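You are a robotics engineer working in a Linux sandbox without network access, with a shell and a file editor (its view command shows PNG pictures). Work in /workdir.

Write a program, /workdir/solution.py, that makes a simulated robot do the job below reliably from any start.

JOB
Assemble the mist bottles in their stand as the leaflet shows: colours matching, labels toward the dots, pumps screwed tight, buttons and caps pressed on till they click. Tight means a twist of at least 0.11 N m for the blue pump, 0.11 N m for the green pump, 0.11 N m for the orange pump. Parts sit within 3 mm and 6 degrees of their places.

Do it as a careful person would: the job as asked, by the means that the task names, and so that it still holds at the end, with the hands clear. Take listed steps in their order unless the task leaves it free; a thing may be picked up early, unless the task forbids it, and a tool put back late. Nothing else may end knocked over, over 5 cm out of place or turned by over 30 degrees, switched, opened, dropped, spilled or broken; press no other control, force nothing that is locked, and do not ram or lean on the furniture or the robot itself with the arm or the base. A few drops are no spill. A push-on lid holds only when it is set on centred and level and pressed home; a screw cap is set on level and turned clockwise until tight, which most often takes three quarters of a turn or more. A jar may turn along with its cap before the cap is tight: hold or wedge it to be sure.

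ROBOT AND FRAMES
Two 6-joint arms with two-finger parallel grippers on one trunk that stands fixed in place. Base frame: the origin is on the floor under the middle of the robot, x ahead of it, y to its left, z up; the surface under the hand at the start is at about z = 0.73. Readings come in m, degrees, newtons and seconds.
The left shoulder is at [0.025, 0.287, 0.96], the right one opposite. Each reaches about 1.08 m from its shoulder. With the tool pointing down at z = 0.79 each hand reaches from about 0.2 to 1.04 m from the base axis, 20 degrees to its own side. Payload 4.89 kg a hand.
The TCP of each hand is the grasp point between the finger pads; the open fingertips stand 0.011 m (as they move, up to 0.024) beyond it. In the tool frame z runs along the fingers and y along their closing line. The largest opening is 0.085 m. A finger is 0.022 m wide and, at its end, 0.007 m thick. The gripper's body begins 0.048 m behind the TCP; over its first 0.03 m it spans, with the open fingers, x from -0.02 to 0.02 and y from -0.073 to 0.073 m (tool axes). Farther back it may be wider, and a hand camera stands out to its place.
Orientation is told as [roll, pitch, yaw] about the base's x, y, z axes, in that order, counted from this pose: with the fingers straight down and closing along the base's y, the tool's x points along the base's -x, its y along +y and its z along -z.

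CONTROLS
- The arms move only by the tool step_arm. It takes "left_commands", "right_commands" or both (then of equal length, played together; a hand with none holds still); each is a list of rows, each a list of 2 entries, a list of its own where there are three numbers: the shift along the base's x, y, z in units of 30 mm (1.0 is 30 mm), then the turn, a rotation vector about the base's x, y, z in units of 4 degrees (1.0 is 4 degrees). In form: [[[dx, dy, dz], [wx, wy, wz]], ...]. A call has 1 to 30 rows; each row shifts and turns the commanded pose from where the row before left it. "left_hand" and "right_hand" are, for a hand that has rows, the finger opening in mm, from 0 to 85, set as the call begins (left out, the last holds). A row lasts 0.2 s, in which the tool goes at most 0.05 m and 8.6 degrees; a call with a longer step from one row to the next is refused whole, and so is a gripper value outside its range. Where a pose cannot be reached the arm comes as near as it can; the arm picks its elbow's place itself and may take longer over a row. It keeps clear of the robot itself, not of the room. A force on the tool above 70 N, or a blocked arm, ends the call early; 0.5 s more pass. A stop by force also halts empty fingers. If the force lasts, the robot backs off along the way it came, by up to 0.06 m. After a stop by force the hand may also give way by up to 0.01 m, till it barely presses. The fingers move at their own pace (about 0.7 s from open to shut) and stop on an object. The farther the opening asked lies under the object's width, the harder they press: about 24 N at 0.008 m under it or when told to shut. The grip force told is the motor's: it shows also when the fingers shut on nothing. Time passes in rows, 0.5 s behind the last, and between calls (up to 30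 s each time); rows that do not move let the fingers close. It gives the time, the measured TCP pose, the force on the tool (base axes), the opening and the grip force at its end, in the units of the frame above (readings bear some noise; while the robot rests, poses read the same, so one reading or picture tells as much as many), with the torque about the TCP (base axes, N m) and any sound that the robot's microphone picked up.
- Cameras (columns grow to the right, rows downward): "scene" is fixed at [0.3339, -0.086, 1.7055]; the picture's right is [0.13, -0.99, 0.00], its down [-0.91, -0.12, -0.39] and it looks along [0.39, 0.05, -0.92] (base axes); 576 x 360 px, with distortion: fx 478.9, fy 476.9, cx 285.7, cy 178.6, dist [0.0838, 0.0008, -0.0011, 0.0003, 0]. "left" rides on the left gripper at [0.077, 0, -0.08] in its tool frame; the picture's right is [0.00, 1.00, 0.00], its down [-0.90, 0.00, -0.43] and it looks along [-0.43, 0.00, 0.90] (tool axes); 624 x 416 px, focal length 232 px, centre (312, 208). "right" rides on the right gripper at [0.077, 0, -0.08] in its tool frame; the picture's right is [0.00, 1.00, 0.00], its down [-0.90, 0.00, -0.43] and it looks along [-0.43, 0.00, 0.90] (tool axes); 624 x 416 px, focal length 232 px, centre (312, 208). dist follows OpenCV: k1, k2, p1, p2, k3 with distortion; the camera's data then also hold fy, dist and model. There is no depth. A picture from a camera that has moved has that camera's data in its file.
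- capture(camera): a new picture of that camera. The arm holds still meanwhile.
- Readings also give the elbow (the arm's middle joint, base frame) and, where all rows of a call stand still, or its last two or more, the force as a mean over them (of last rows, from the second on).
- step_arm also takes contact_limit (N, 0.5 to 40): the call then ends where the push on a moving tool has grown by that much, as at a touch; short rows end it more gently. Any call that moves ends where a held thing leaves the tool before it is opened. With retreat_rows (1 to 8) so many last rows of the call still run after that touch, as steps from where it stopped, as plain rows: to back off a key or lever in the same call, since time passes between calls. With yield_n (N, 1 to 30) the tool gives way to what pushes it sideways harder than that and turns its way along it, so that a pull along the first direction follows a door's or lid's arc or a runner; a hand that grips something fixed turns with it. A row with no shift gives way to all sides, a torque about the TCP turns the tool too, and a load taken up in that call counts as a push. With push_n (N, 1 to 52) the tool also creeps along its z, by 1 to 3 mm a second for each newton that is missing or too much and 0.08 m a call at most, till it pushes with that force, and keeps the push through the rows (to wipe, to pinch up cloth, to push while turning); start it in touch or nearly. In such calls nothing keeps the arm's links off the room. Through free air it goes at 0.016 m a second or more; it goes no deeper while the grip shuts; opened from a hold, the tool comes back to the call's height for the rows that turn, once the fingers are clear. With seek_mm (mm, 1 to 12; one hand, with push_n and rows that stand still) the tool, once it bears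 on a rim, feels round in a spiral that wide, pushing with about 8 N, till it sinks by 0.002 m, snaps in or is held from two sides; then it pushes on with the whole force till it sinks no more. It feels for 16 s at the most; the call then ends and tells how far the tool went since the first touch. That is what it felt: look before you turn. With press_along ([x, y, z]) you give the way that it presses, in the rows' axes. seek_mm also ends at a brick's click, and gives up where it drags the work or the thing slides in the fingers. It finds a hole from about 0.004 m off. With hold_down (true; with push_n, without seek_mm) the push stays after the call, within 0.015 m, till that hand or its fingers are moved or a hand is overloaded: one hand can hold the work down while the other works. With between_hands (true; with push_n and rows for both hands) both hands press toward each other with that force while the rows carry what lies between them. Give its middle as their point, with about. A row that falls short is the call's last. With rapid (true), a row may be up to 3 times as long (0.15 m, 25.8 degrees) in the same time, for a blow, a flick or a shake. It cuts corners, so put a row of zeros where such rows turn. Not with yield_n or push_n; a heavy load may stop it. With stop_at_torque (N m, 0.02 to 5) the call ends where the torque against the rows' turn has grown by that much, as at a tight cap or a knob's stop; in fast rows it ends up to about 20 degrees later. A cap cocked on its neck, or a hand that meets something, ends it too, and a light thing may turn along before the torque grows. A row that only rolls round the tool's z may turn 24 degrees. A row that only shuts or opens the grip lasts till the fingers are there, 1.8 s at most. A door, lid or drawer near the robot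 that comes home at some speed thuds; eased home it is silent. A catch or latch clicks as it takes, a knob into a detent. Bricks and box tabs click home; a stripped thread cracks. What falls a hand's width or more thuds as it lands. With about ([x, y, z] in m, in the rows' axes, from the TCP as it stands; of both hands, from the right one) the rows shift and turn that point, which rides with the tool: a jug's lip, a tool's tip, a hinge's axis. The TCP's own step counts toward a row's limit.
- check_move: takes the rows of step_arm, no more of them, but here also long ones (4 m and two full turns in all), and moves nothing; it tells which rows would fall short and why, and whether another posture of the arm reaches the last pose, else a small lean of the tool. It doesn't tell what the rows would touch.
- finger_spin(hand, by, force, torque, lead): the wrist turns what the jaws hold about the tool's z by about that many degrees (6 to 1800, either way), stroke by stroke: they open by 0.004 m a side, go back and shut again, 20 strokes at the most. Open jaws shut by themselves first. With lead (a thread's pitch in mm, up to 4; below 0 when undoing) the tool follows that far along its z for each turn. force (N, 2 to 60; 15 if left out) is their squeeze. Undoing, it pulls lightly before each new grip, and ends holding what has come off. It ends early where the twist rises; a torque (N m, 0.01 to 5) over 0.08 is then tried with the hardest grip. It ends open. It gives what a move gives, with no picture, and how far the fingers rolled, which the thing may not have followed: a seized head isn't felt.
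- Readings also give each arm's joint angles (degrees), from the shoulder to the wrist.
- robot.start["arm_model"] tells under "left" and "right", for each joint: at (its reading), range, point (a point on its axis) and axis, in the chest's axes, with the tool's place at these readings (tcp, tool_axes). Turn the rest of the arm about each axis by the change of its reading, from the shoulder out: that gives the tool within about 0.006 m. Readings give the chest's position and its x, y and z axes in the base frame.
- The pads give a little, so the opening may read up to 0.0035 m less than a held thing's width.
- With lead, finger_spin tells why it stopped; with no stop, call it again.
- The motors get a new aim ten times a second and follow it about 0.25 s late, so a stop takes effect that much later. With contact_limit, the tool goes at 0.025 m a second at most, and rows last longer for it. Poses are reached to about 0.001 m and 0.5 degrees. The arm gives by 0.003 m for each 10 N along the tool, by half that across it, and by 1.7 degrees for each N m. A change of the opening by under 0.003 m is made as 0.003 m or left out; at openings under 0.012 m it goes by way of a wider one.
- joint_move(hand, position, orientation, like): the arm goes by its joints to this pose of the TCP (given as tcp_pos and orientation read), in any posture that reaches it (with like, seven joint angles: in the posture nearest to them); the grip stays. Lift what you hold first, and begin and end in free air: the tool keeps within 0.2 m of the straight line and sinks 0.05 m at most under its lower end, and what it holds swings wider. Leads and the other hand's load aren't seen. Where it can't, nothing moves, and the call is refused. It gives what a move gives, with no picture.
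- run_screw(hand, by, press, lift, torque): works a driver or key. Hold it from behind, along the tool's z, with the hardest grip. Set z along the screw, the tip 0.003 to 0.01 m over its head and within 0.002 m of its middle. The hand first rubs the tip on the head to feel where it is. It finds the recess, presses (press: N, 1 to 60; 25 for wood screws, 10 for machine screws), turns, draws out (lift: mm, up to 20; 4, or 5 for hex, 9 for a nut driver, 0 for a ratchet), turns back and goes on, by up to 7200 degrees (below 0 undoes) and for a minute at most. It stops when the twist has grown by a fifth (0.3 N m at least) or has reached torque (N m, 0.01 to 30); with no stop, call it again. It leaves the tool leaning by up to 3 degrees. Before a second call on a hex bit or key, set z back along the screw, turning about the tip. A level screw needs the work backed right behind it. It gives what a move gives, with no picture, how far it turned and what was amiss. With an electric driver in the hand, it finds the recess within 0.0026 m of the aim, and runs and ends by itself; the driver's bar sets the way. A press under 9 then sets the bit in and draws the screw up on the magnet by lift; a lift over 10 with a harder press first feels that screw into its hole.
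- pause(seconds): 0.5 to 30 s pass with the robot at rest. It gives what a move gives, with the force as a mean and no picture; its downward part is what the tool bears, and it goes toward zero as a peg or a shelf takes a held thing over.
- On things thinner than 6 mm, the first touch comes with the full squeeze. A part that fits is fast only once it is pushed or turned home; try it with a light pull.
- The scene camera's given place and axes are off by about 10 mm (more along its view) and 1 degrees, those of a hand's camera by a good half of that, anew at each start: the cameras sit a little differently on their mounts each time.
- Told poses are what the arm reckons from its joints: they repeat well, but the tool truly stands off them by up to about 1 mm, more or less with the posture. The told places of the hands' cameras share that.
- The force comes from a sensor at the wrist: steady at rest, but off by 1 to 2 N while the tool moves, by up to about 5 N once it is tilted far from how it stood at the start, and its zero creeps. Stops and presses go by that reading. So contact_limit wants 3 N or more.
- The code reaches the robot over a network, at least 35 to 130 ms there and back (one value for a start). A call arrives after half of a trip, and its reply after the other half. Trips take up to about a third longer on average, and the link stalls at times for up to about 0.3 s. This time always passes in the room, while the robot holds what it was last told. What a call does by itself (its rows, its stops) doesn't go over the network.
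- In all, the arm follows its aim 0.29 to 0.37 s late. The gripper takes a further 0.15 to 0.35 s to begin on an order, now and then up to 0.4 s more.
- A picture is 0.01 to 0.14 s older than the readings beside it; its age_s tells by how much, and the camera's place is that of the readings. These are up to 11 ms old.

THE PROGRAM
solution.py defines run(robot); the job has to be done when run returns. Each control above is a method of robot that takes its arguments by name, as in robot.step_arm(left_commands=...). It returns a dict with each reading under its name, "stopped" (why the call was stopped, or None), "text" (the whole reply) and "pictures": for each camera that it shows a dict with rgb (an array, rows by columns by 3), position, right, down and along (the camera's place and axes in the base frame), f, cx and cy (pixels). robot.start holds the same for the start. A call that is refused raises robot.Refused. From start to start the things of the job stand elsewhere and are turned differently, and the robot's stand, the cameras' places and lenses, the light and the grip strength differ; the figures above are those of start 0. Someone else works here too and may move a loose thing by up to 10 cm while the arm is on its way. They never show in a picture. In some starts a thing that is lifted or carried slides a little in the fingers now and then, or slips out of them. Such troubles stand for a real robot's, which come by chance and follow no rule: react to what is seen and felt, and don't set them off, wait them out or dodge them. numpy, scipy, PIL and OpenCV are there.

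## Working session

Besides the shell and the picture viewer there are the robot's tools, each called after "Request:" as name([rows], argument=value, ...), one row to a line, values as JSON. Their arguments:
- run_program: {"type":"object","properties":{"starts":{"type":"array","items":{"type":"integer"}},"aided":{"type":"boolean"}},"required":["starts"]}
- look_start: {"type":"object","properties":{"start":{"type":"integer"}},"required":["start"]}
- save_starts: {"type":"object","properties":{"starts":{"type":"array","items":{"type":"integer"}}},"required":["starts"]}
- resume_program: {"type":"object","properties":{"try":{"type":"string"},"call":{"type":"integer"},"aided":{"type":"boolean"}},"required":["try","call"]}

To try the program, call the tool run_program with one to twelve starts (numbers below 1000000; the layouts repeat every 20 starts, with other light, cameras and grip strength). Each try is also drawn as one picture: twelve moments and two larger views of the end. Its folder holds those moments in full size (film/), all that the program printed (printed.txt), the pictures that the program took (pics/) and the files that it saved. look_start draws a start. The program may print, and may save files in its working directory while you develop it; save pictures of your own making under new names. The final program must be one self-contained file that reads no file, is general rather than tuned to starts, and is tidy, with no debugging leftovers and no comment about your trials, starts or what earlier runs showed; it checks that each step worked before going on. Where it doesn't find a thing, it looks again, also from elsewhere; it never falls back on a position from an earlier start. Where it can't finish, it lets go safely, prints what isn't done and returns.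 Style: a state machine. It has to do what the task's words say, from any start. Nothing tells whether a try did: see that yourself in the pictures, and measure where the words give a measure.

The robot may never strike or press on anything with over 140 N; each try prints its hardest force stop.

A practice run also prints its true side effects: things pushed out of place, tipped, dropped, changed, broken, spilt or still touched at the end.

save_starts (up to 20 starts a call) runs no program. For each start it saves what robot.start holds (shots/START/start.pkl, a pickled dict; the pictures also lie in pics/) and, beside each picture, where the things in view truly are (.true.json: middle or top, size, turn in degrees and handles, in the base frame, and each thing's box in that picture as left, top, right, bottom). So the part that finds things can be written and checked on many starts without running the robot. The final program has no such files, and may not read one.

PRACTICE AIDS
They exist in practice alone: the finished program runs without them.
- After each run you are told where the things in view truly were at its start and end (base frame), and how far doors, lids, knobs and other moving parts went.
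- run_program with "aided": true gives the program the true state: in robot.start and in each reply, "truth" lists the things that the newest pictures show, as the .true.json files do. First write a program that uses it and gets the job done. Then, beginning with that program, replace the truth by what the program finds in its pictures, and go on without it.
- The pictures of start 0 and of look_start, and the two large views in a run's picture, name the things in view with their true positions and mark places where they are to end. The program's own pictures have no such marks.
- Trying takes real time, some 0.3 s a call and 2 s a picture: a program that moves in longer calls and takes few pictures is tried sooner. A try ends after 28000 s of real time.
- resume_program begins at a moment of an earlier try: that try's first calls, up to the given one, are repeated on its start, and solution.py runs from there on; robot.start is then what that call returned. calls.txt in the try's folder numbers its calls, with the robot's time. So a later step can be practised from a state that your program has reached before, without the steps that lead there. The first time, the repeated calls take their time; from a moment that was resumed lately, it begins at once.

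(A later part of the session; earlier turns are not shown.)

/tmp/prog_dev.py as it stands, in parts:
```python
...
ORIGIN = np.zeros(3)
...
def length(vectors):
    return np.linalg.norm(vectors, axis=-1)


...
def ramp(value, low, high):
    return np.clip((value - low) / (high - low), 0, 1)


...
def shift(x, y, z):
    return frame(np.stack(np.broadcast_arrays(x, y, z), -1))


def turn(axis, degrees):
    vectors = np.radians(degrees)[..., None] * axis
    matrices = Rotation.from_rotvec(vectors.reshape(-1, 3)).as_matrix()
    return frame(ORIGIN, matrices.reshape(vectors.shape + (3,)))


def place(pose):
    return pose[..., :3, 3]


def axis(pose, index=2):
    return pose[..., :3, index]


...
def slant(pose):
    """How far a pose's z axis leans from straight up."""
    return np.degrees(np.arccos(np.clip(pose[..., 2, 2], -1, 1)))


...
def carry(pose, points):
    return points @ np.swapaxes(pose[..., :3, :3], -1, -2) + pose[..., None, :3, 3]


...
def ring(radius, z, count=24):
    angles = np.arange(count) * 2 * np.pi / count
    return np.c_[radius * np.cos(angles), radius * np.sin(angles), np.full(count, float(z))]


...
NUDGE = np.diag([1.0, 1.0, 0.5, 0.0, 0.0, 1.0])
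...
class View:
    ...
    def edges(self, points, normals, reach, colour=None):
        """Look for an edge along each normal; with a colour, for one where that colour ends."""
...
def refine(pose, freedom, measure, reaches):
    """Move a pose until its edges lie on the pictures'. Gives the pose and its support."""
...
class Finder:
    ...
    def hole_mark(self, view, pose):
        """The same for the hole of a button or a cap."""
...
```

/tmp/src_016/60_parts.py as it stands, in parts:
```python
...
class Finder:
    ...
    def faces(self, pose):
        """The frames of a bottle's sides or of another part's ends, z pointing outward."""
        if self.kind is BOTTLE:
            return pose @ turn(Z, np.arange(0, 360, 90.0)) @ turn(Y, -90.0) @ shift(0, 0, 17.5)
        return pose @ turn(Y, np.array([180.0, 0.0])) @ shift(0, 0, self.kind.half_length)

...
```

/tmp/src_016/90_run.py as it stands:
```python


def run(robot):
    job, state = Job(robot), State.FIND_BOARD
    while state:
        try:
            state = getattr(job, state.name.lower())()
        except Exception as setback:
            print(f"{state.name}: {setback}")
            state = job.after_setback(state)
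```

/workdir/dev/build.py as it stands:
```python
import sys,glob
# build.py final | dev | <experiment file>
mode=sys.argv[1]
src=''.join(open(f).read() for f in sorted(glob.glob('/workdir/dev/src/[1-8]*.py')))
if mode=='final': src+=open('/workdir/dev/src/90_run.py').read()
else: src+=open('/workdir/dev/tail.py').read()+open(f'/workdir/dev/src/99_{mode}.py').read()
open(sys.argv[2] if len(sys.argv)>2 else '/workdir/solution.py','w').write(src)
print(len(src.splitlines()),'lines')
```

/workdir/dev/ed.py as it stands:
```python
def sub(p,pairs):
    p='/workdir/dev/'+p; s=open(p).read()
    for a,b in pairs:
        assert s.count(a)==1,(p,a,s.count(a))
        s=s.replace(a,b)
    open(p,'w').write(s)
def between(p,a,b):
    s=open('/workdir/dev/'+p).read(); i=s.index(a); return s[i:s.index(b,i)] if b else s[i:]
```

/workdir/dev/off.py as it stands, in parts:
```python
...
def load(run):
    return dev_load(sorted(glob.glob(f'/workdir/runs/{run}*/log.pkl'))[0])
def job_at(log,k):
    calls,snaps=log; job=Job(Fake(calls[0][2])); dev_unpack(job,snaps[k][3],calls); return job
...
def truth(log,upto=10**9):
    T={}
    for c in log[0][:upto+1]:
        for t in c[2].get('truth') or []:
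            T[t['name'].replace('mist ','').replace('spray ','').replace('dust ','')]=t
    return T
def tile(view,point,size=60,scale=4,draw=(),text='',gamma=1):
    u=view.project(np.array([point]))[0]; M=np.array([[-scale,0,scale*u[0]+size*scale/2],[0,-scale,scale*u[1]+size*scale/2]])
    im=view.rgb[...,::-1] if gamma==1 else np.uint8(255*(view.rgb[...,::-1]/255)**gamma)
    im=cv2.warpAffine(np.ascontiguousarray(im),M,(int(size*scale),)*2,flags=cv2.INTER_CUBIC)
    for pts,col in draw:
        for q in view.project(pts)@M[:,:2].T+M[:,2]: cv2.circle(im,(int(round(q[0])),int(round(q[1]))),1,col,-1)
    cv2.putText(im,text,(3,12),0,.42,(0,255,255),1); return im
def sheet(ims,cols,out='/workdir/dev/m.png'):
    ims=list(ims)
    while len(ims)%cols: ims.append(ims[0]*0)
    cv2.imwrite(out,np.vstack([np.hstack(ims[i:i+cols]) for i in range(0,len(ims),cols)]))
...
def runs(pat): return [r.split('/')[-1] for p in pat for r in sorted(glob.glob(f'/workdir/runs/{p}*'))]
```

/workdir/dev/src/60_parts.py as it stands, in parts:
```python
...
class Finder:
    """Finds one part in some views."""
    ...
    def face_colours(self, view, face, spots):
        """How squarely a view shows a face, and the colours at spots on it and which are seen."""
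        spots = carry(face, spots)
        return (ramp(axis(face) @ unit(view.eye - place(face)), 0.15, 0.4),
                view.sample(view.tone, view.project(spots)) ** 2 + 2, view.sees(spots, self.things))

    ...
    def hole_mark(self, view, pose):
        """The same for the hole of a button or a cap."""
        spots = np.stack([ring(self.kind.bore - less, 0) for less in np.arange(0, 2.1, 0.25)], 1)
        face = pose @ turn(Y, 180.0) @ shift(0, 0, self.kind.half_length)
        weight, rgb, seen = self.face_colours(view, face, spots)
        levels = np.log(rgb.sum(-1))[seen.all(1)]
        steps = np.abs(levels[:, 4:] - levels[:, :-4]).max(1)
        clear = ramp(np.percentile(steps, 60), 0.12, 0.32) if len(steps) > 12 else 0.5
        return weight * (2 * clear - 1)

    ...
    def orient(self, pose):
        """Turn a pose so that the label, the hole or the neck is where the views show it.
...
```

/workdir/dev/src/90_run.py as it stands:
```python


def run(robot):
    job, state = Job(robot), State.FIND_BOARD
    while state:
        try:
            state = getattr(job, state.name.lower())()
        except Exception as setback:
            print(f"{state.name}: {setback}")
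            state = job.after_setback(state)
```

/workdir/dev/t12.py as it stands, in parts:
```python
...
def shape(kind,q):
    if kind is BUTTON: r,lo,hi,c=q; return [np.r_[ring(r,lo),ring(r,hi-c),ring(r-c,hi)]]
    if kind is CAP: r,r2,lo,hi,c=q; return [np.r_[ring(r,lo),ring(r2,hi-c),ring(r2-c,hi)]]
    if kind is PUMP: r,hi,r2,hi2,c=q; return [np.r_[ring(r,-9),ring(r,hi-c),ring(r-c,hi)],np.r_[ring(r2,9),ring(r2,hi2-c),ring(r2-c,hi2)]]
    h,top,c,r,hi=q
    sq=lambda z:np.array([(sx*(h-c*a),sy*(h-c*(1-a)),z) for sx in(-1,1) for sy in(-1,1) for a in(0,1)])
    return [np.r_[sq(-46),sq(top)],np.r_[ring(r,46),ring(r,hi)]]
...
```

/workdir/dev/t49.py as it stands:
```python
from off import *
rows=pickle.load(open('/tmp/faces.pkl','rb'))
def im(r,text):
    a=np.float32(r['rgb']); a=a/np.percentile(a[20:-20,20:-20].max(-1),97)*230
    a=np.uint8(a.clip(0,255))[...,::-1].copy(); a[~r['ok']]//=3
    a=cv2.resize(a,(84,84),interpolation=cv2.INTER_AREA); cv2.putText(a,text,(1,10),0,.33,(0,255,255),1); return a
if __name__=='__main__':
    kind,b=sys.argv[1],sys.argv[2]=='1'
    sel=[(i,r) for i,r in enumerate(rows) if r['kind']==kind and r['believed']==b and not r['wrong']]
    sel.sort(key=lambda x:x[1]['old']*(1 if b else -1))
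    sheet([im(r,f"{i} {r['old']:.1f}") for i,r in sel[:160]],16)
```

View /workdir/dev/m2.png

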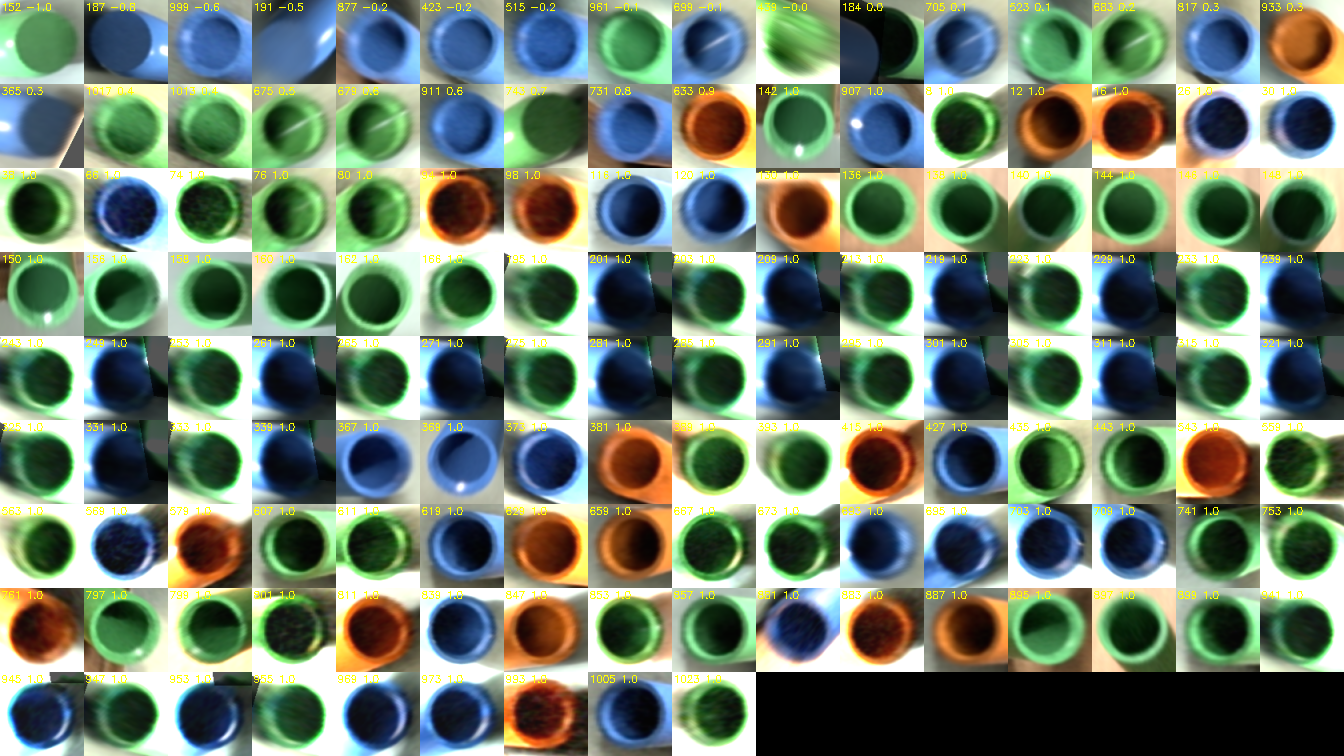

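View /workdir/dev/m.png

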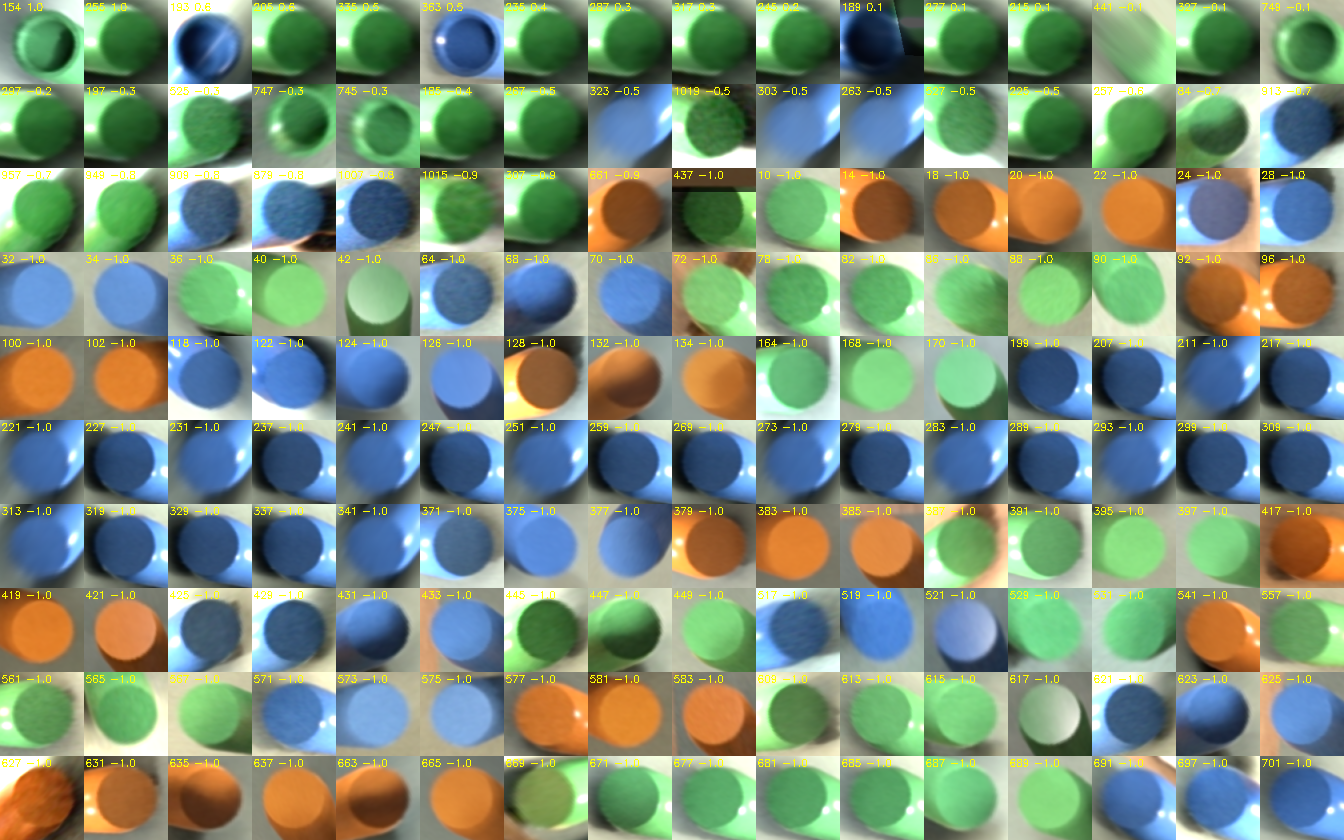

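```bash
cd /workdir/dev; cat > t50.py <<'E'
from off import *
from scipy.ndimage import map_coordinates
rows=pickle.load(open('/tmp/faces.pkl','rb'))
junk={191,439,184,441,189}; flip={152,187,365,743,154,193,363,749,747,745}
key=lambda r:(r['run'],r['call'],r['believed'])
junk={key(rows[i]) for i in junk}; flip={key(rows[i]) for i in flip}
def samp(r,pts):
    c=[(pts[...,1]+13)*4,(pts[...,0]+13)*4]
    return map_coordinates(r['L'],c,order=1,mode='nearest'),map_coordinates(np.float32(r['ok']),c,order=0,mode='nearest')>.5
for r in rows: r['L']=np.log(np.float32(r['rgb']).sum(-1))
def feat(r,bore,lo,hi,win,off,q,sm):
    radii=np.arange(bore+lo,bore+hi+.01,.25)
    sp=np.stack([ring(x,0,48) for x in radii],1)
    o=np.arange(-off,off+.01,.5); O=place(shift(*np.meshgrid(o,o),0)).reshape(-1,3); O=O[length(O)<=off+.15]
    L,ok=samp(r,sp[None]+O[:,None,None])
    good=ok.all((0,2))
    if good.sum()<24: return np.nan
    L=uniform_filter1d(L,sm,1,mode='wrap')[:,good]
    st=np.abs(L[...,win:]-L[...,:-win]).max(-1)
    return np.percentile(st,q,axis=1).min()
if __name__=='__main__':
  sel=[(i,r) for i,r in enumerate(rows) if r['kind']=='cap' and key(r) not in junk and r['facing']>.3 and not (190<i<345 and i>212)]
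  y=np.array([r['believed']!=(key(r) in flip) for i,r in sel]); print(len(y),y.sum())
  res=[]
  for lo,hi,win,off,q,sm in itertools.product((-2,),(0,.25,.5,.75),(3,4,6),(0,1,1.5),(50,65,80),(1,5)):
    f=np.array([feat(r,8.75,lo,hi,win,off,q,sm) for i,r in sel]); k=np.isfinite(f)
    a,b=np.log(f[k&y]),np.log(f[k&~y])
    th=np.sort(np.r_[a,b]); err=[(a<t).sum()+(b>=t).sum() for t in th]; t=th[np.argmin(err)]
    soft=min((ramp(a,t+.3,t-.3).sum()+ramp(b,t-.3,t+.3).sum(),t) for t in th)
    res.append((round(soft[0],1),min(err),(lo,hi,win,off,q,sm),round(np.exp(soft[1]),3),np.exp(np.percentile(a,[0,3,10])).round(2),np.exp(np.percentile(b,[90,97,100])).round(2)))
  res.sort(key=lambda x:x[0])
  for x in res[:14]: print(x)
  print([x for x in res if x[2]==(-2,0,4,0,65,1)])
E
time python t50.py
```

```text
582 220
(np.float32(19.2), np.int64(14), (-2, 0, 6, 1.5, 65, 1), np.float32(0.158), array([0.09, 0.16, 0.2 ]), array([0.1 , 0.15, 0.19]))
(np.float32(19.6), np.int64(13), (-2, 0, 4, 1, 50, 5), np.float32(0.094), array([0.07, 0.1 , 0.12]), array([0.05, 0.09, 0.15]))
(np.float32(20.1), np.int64(14), (-2, 0, 6, 1.5, 50, 5), np.float32(0.099), array([0.05, 0.09, 0.13]), array([0.06, 0.09, 0.15]))
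(np.float32(20.5), np.int64(15), (-2, 0, 4, 1.5, 65, 1), np.float32(0.142), array([0.09, 0.13, 0.17]), array([0.09, 0.13, 0.18]))
(np.float32(20.7), np.int64(13), (-2, 0, 6, 1.5, 80, 1), np.float32(0.232), array([0.15, 0.23, 0.3 ]), array([0.16, 0.21, 0.32]))
(np.float32(20.9), np.int64(17), (-2, 0, 6, 1, 50, 5), np.float32(0.104), array([0.08, 0.11, 0.14]), array([0.06, 0.11, 0.16]))
(np.float32(21.0), np.int64(13), (-2, 0, 3, 1, 50, 5), np.float32(0.079), array([0.06, 0.08, 0.1 ]), array([0.05, 0.08, 0.13]))
(np.float32(21.0), np.int64(15), (-2, 0, 4, 1, 50, 1), np.float32(0.112), array([0.07, 0.11, 0.14]), array([0.07, 0.1 , 0.16]))
(np.float32(21.1), np.int64(17), (-2, 0, 6, 1.5, 50, 1), np.float32(0.113), array([0.05, 0.1 , 0.14]), array([0.07, 0.1 , 0.14]))
(np.float32(21.3), np.int64(16), (-2, 0, 4, 1.5, 50, 5), np.float32(0.087), array([0.04, 0.08, 0.11]), array([0.05, 0.08, 0.11]))
(np.float32(21.4), np.int64(17), (-2, 0, 6, 1, 50, 1), np.float32(0.121), array([0.08, 0.11, 0.16]), array([0.07, 0.12, 0.17]))
(np.float32(21.5), np.int64(13), (-2, 0, 4, 0, 50, 1), np.float32(0.142), array([0.09, 0.15, 0.18]), array([0.1 , 0.14, 0.24]))
(np.float32(21.7), np.int64(16), (-2, 0, 6, 1, 65, 1), np.float32(0.173), array([0.12, 0.19, 0.22]), array([0.11, 0.18, 0.29]))
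(np.float32(22.0), np.int64(15), (-2, 0, 6, 0, 50, 1), np.float32(0.159), array([0.11, 0.16, 0.21]), array([0.11, 0.16, 0.31]))
[(np.float32(49.0), np.int64(39), (-2, 0, 4, 0, 65, 1), np.float32(0.225), array([0.15, 0.19, 0.24]), array([0.2 , 0.31, 0.5 ]))]
real	6m1.192s
user	5m24.765s
sys	0m26.287s
```

```bash
cd /workdir/dev; cat > t51.py <<'E'
from t50 import *
from t49 import im
ims=[]
for kind,bore in (('cap',8.75),('button',2.7)):
  sel=[(i,r) for i,r in enumerate(rows) if r['kind']==kind and key(r) not in junk and r['facing']>.3 and not (190<i<345 and i>212 and kind=='cap')]
  y=np.array([r['believed']!=(key(r) in flip) for i,r in sel])
  for par in ((-2,0,4,1,50,5),(-2,0,4,0,50,1)):
    f=np.array([feat(r,bore,*par) for i,r in sel]); k=np.isfinite(f)
    print(kind,par,y.sum(),np.percentile(f[k&y],[0,3,10,25,50]).round(3),np.percentile(f[k&~y],[50,75,90,97,100]).round(3))
    if par[3]:
      ims+=[im(sel[j][1],f"H{sel[j][0]} {f[j]:.2f}") for j in np.argsort(np.where(y&k,f,9))[:16]]
      ims+=[im(sel[j][1],f"C{sel[j][0]} {f[j]:.2f}") for j in np.argsort(np.where(~y&k,-f,9))[:16]]
sheet(ims,16)
E
time python t51.py
```

```text
cap (-2, 0, 4, 1, 50, 5) 220 [0.07 0.1  0.12 0.17 0.23] [0.02 0.04 0.05 0.09 0.15]
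cap (-2, 0, 4, 0, 50, 1) 220 [0.09 0.15 0.18 0.23 0.36] [0.04 0.06 0.1  0.14 0.24]
button (-2, 0, 4, 1, 50, 5) 28 [0.07 0.07 0.12 0.16 0.21] [0.01 0.03 0.04 0.05 0.11]
button (-2, 0, 4, 0, 50, 1) 28 [0.1  0.13 0.22 0.34 0.49] [0.02 0.04 0.06 0.07 0.13]
real	0m3.357s
user	0m3.277s
sys	0m0.259s
```

View /workdir/dev/m.png

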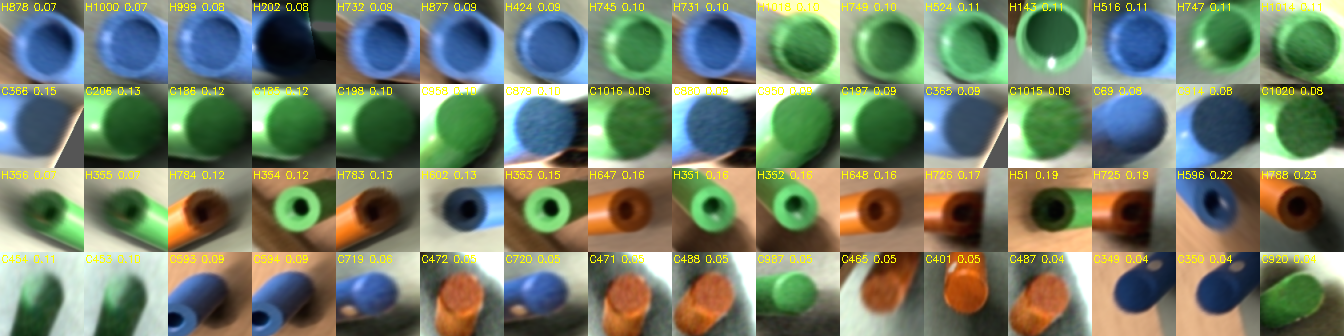

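```bash
cd /workdir/dev; python - <<'E'
from ed import *
sub('src/60_parts.py',[('''        """The same for the hole of a button or a cap."""
        spots = np.stack([ring(self.kind.bore - less, 0) for less in np.arange(0, 2.1, 0.25)], 1)
        face = pose @ turn(Y, 180.0) @ shift(0, 0, self.kind.half_length)
        weight, rgb, seen = self.face_colours(view, face, spots)
        levels = np.log(rgb.sum(-1))[seen.all(1)]
        steps = np.abs(levels[:, 4:] - levels[:, :-4]).max(1)
        clear = ramp(np.percentile(steps, 60), 0.12, 0.32) if len(steps) > 12 else 0.5
''','''        """The same for a button's or a cap's hole: no disc near its place is free of edges."""
        spokes = np.stack([ring(self.kind.bore - less, 0, 48) for less in np.linspace(0, 2, 9)], 1)
        discs = spokes + np.r_[[ORIGIN], ring(1, 0, 8)][:, None, None]
        face = pose @ turn(Y, 180.0) @ shift(0, 0, self.kind.half_length)
        weight, rgb, seen = self.face_colours(view, face, np.concatenate(discs))
        seen = seen.reshape(discs.shape[:3]).all((0, 2))
        levels = uniform_filter1d(np.log(rgb.sum(-1)).reshape(discs.shape[:3]), 5, 1, mode="wrap")
        steps = np.abs(levels[:, seen, 4:] - levels[:, seen, :-4]).max(-1)
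        clear = ramp(np.median(steps, 1).min(), 0.055, 0.135) if seen.mean() > 0.5 else 0.5
''')])
E
cat > t47.py <<'E'
from off import *
import multiprocessing as mp
def one(run):
  log=load(run); out=[]
  for k,s in enumerate(log[1]):
    if s[1]!='PLAN': continue
    job=job_at(log,k);p=job.part
    if not p.kind.bore: continue
    f=Finder(job.world,p,job.close_views)
    pose,sure,un=f.orient(p.pose@turn(Y,180.))
    out.append((run,k,p.name,round(slant(p.pose)),len(job.close_views),round(sure,2),float(axis(pose)@axis(p.pose))<0))
  return out
rows=sum(mp.Pool(2).map(one,runs(['016','014'])),[])
print(len(rows))
for r in rows:
    if r[5]<1 or r[6]: print(r)
E
time python t47.py
```

```text
231
('016_start10', 49, 'green button', 0, 2, np.float64(0.59), False)
('016_start16', 61, 'blue button', 90, 2, np.float64(0.28), True)
('016_start19', 79, 'blue cap', 90, 2, np.float64(0.77), False)
('016_start19', 97, 'green cap', 90, 4, np.float64(3.21), True)
('016_start6', 70, 'blue cap', 90, 3, np.float64(0.48), False)
('016_start7', 96, 'green cap', 90, 2, np.float64(0.82), False)
('016_start8', 97, 'green cap', 90, 2, np.float64(0.36), False)
('016_start8', 105, 'green cap', 90, 2, np.float64(0.8), False)
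('014_start4', 133, 'green cap', 90, 2, np.float64(2.0), True)
('014_start7', 108, 'green cap', 90, 2, np.float64(0.66), True)
('014_start7', 114, 'blue cap', 90, 4, np.float64(3.27), True)
('014_start7', 118, 'green cap', 90, 2, np.float64(0.71), False)
('014_start7', 122, 'blue cap', 90, 2, np.float64(0.84), False)
('014_start7', 126, 'green cap', 90, 2, np.float64(0.0), True)
('014_start7', 152, 'green cap', 90, 2, np.float64(0.36), False)
('014_start7', 160, 'green cap', 90, 2, np.float64(0.79), False)
('014_start7', 170, 'green cap', 90, 3, np.float64(0.93), False)
('014_start7', 187, 'green cap', 90, 2, np.float64(0.61), False)
('014_start7', 195, 'green cap', 90, 2, np.float64(-0.18), True)
('014_start7', 204, 'green cap', 90, 2, np.float64(0.69), False)
('014_start7', 221, 'green cap', 90, 2, np.float64(0.53), False)
('014_start7', 237, 'green cap', 90, 2, np.float64(0.68), False)
('014_start9', 73, 'green button', 90, 2, np.float64(0.79), False)
('014_start9', 86, 'blue cap', 90, 2, np.float64(0.0), True)
real	2m13.341s
user	2m8.388s
sys	1m22.700s
```

```bash
cd /workdir/dev; cat > t52.py <<'E'
from off import *
ims=[]
for run,k in (('016_start16',61),('016_start10',49),('016_start8',97),('016_start6',70),('014_start9',86)):
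    log=load(run); s=log[1][k]
    job=job_at(log,k);p=job.part
    t=truth(log,s[2]).get(p.name)
    print(run,k,s[2],p.name,place(p.pose),axis(p.pose),t['centre'],t['yaw'],t['tilt'])
    f=Finder(job.world,p,job.close_views)
    flips=turn(Y,np.array([0.,180.]))
    for v in job.close_views:
        app=refine(p.pose,NUDGE,Finder(job.world,p,[v]).measure,(3,2))[0]
        m=[f.hole_mark(v,app@fl) for fl in flips]
        b,h=p.kind.bore,p.kind.half_length
        ims.append(tile(v,place(p.pose),size=80,scale=3.4,text=f'{k} {p.name} {np.round(m,1)}',draw=[(carry(app,p.kind.points),(0,0,255)),(carry(app,np.r_[ring(b,h),ring(b,-h)]),(255,255,0))]))
sheet(ims,4)
E
python t52.py
```

```text
016_start16 61 215 blue button [ 812.79 -407.7   738.78] [ 0.81 -0.59  0.  ] [0.813, -0.408, 0.739] 72.0 135
016_start10 49 174 green button [549.94   7.39 749.04] [0. 0. 1.] [0.55, 0.007, 0.749] 39.0 0
016_start8 97 341 green cap [ 847.69 -323.61  754.02] [-0.13  0.99  0.  ] [0.849, -0.322, 0.753] -171.0 90
016_start6 70 256 blue cap [ 506.35 -128.91  752.76] [0.34 0.94 0.  ] [0.507, -0.129, 0.753] 164.0 89
014_start9 86 293 blue cap [635.18 -82.15 753.64] [-0.26 -0.96 -0.  ] [0.635, -0.08, 0.753] 165.0 90
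```

View /workdir/dev/m.png

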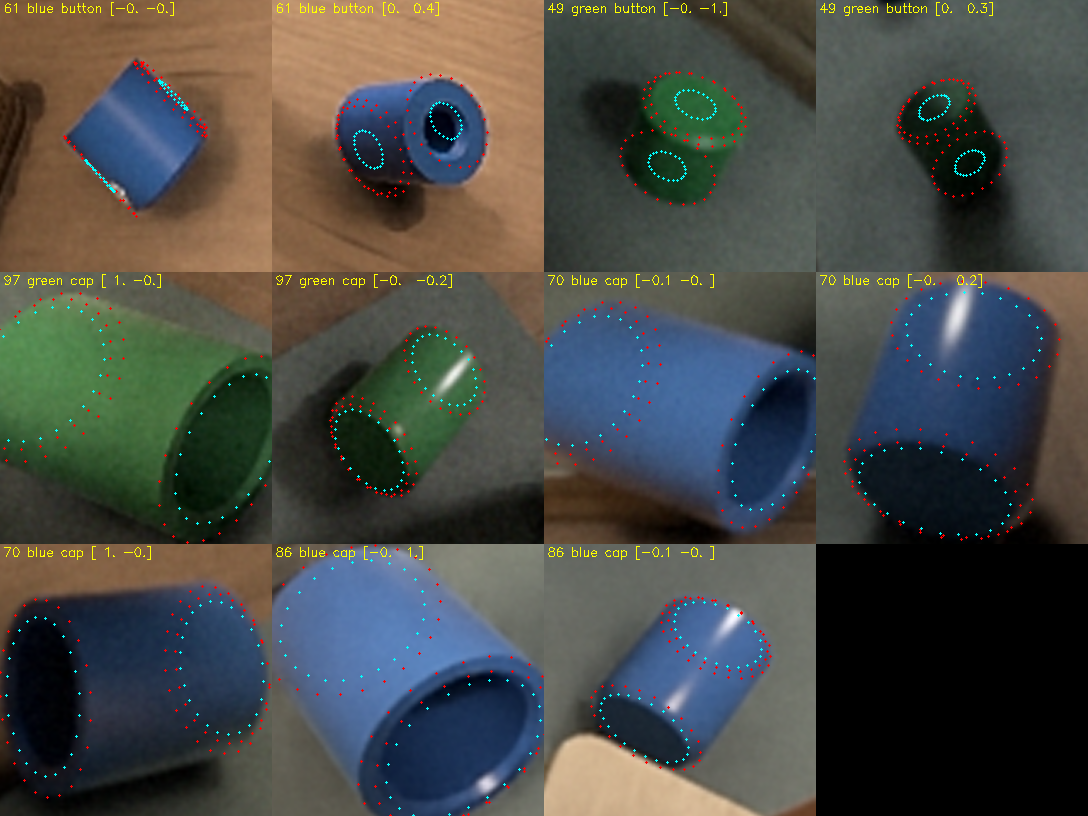

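```bash
cd /workdir/dev; python build.py drop
```

```text
2134 lines
```

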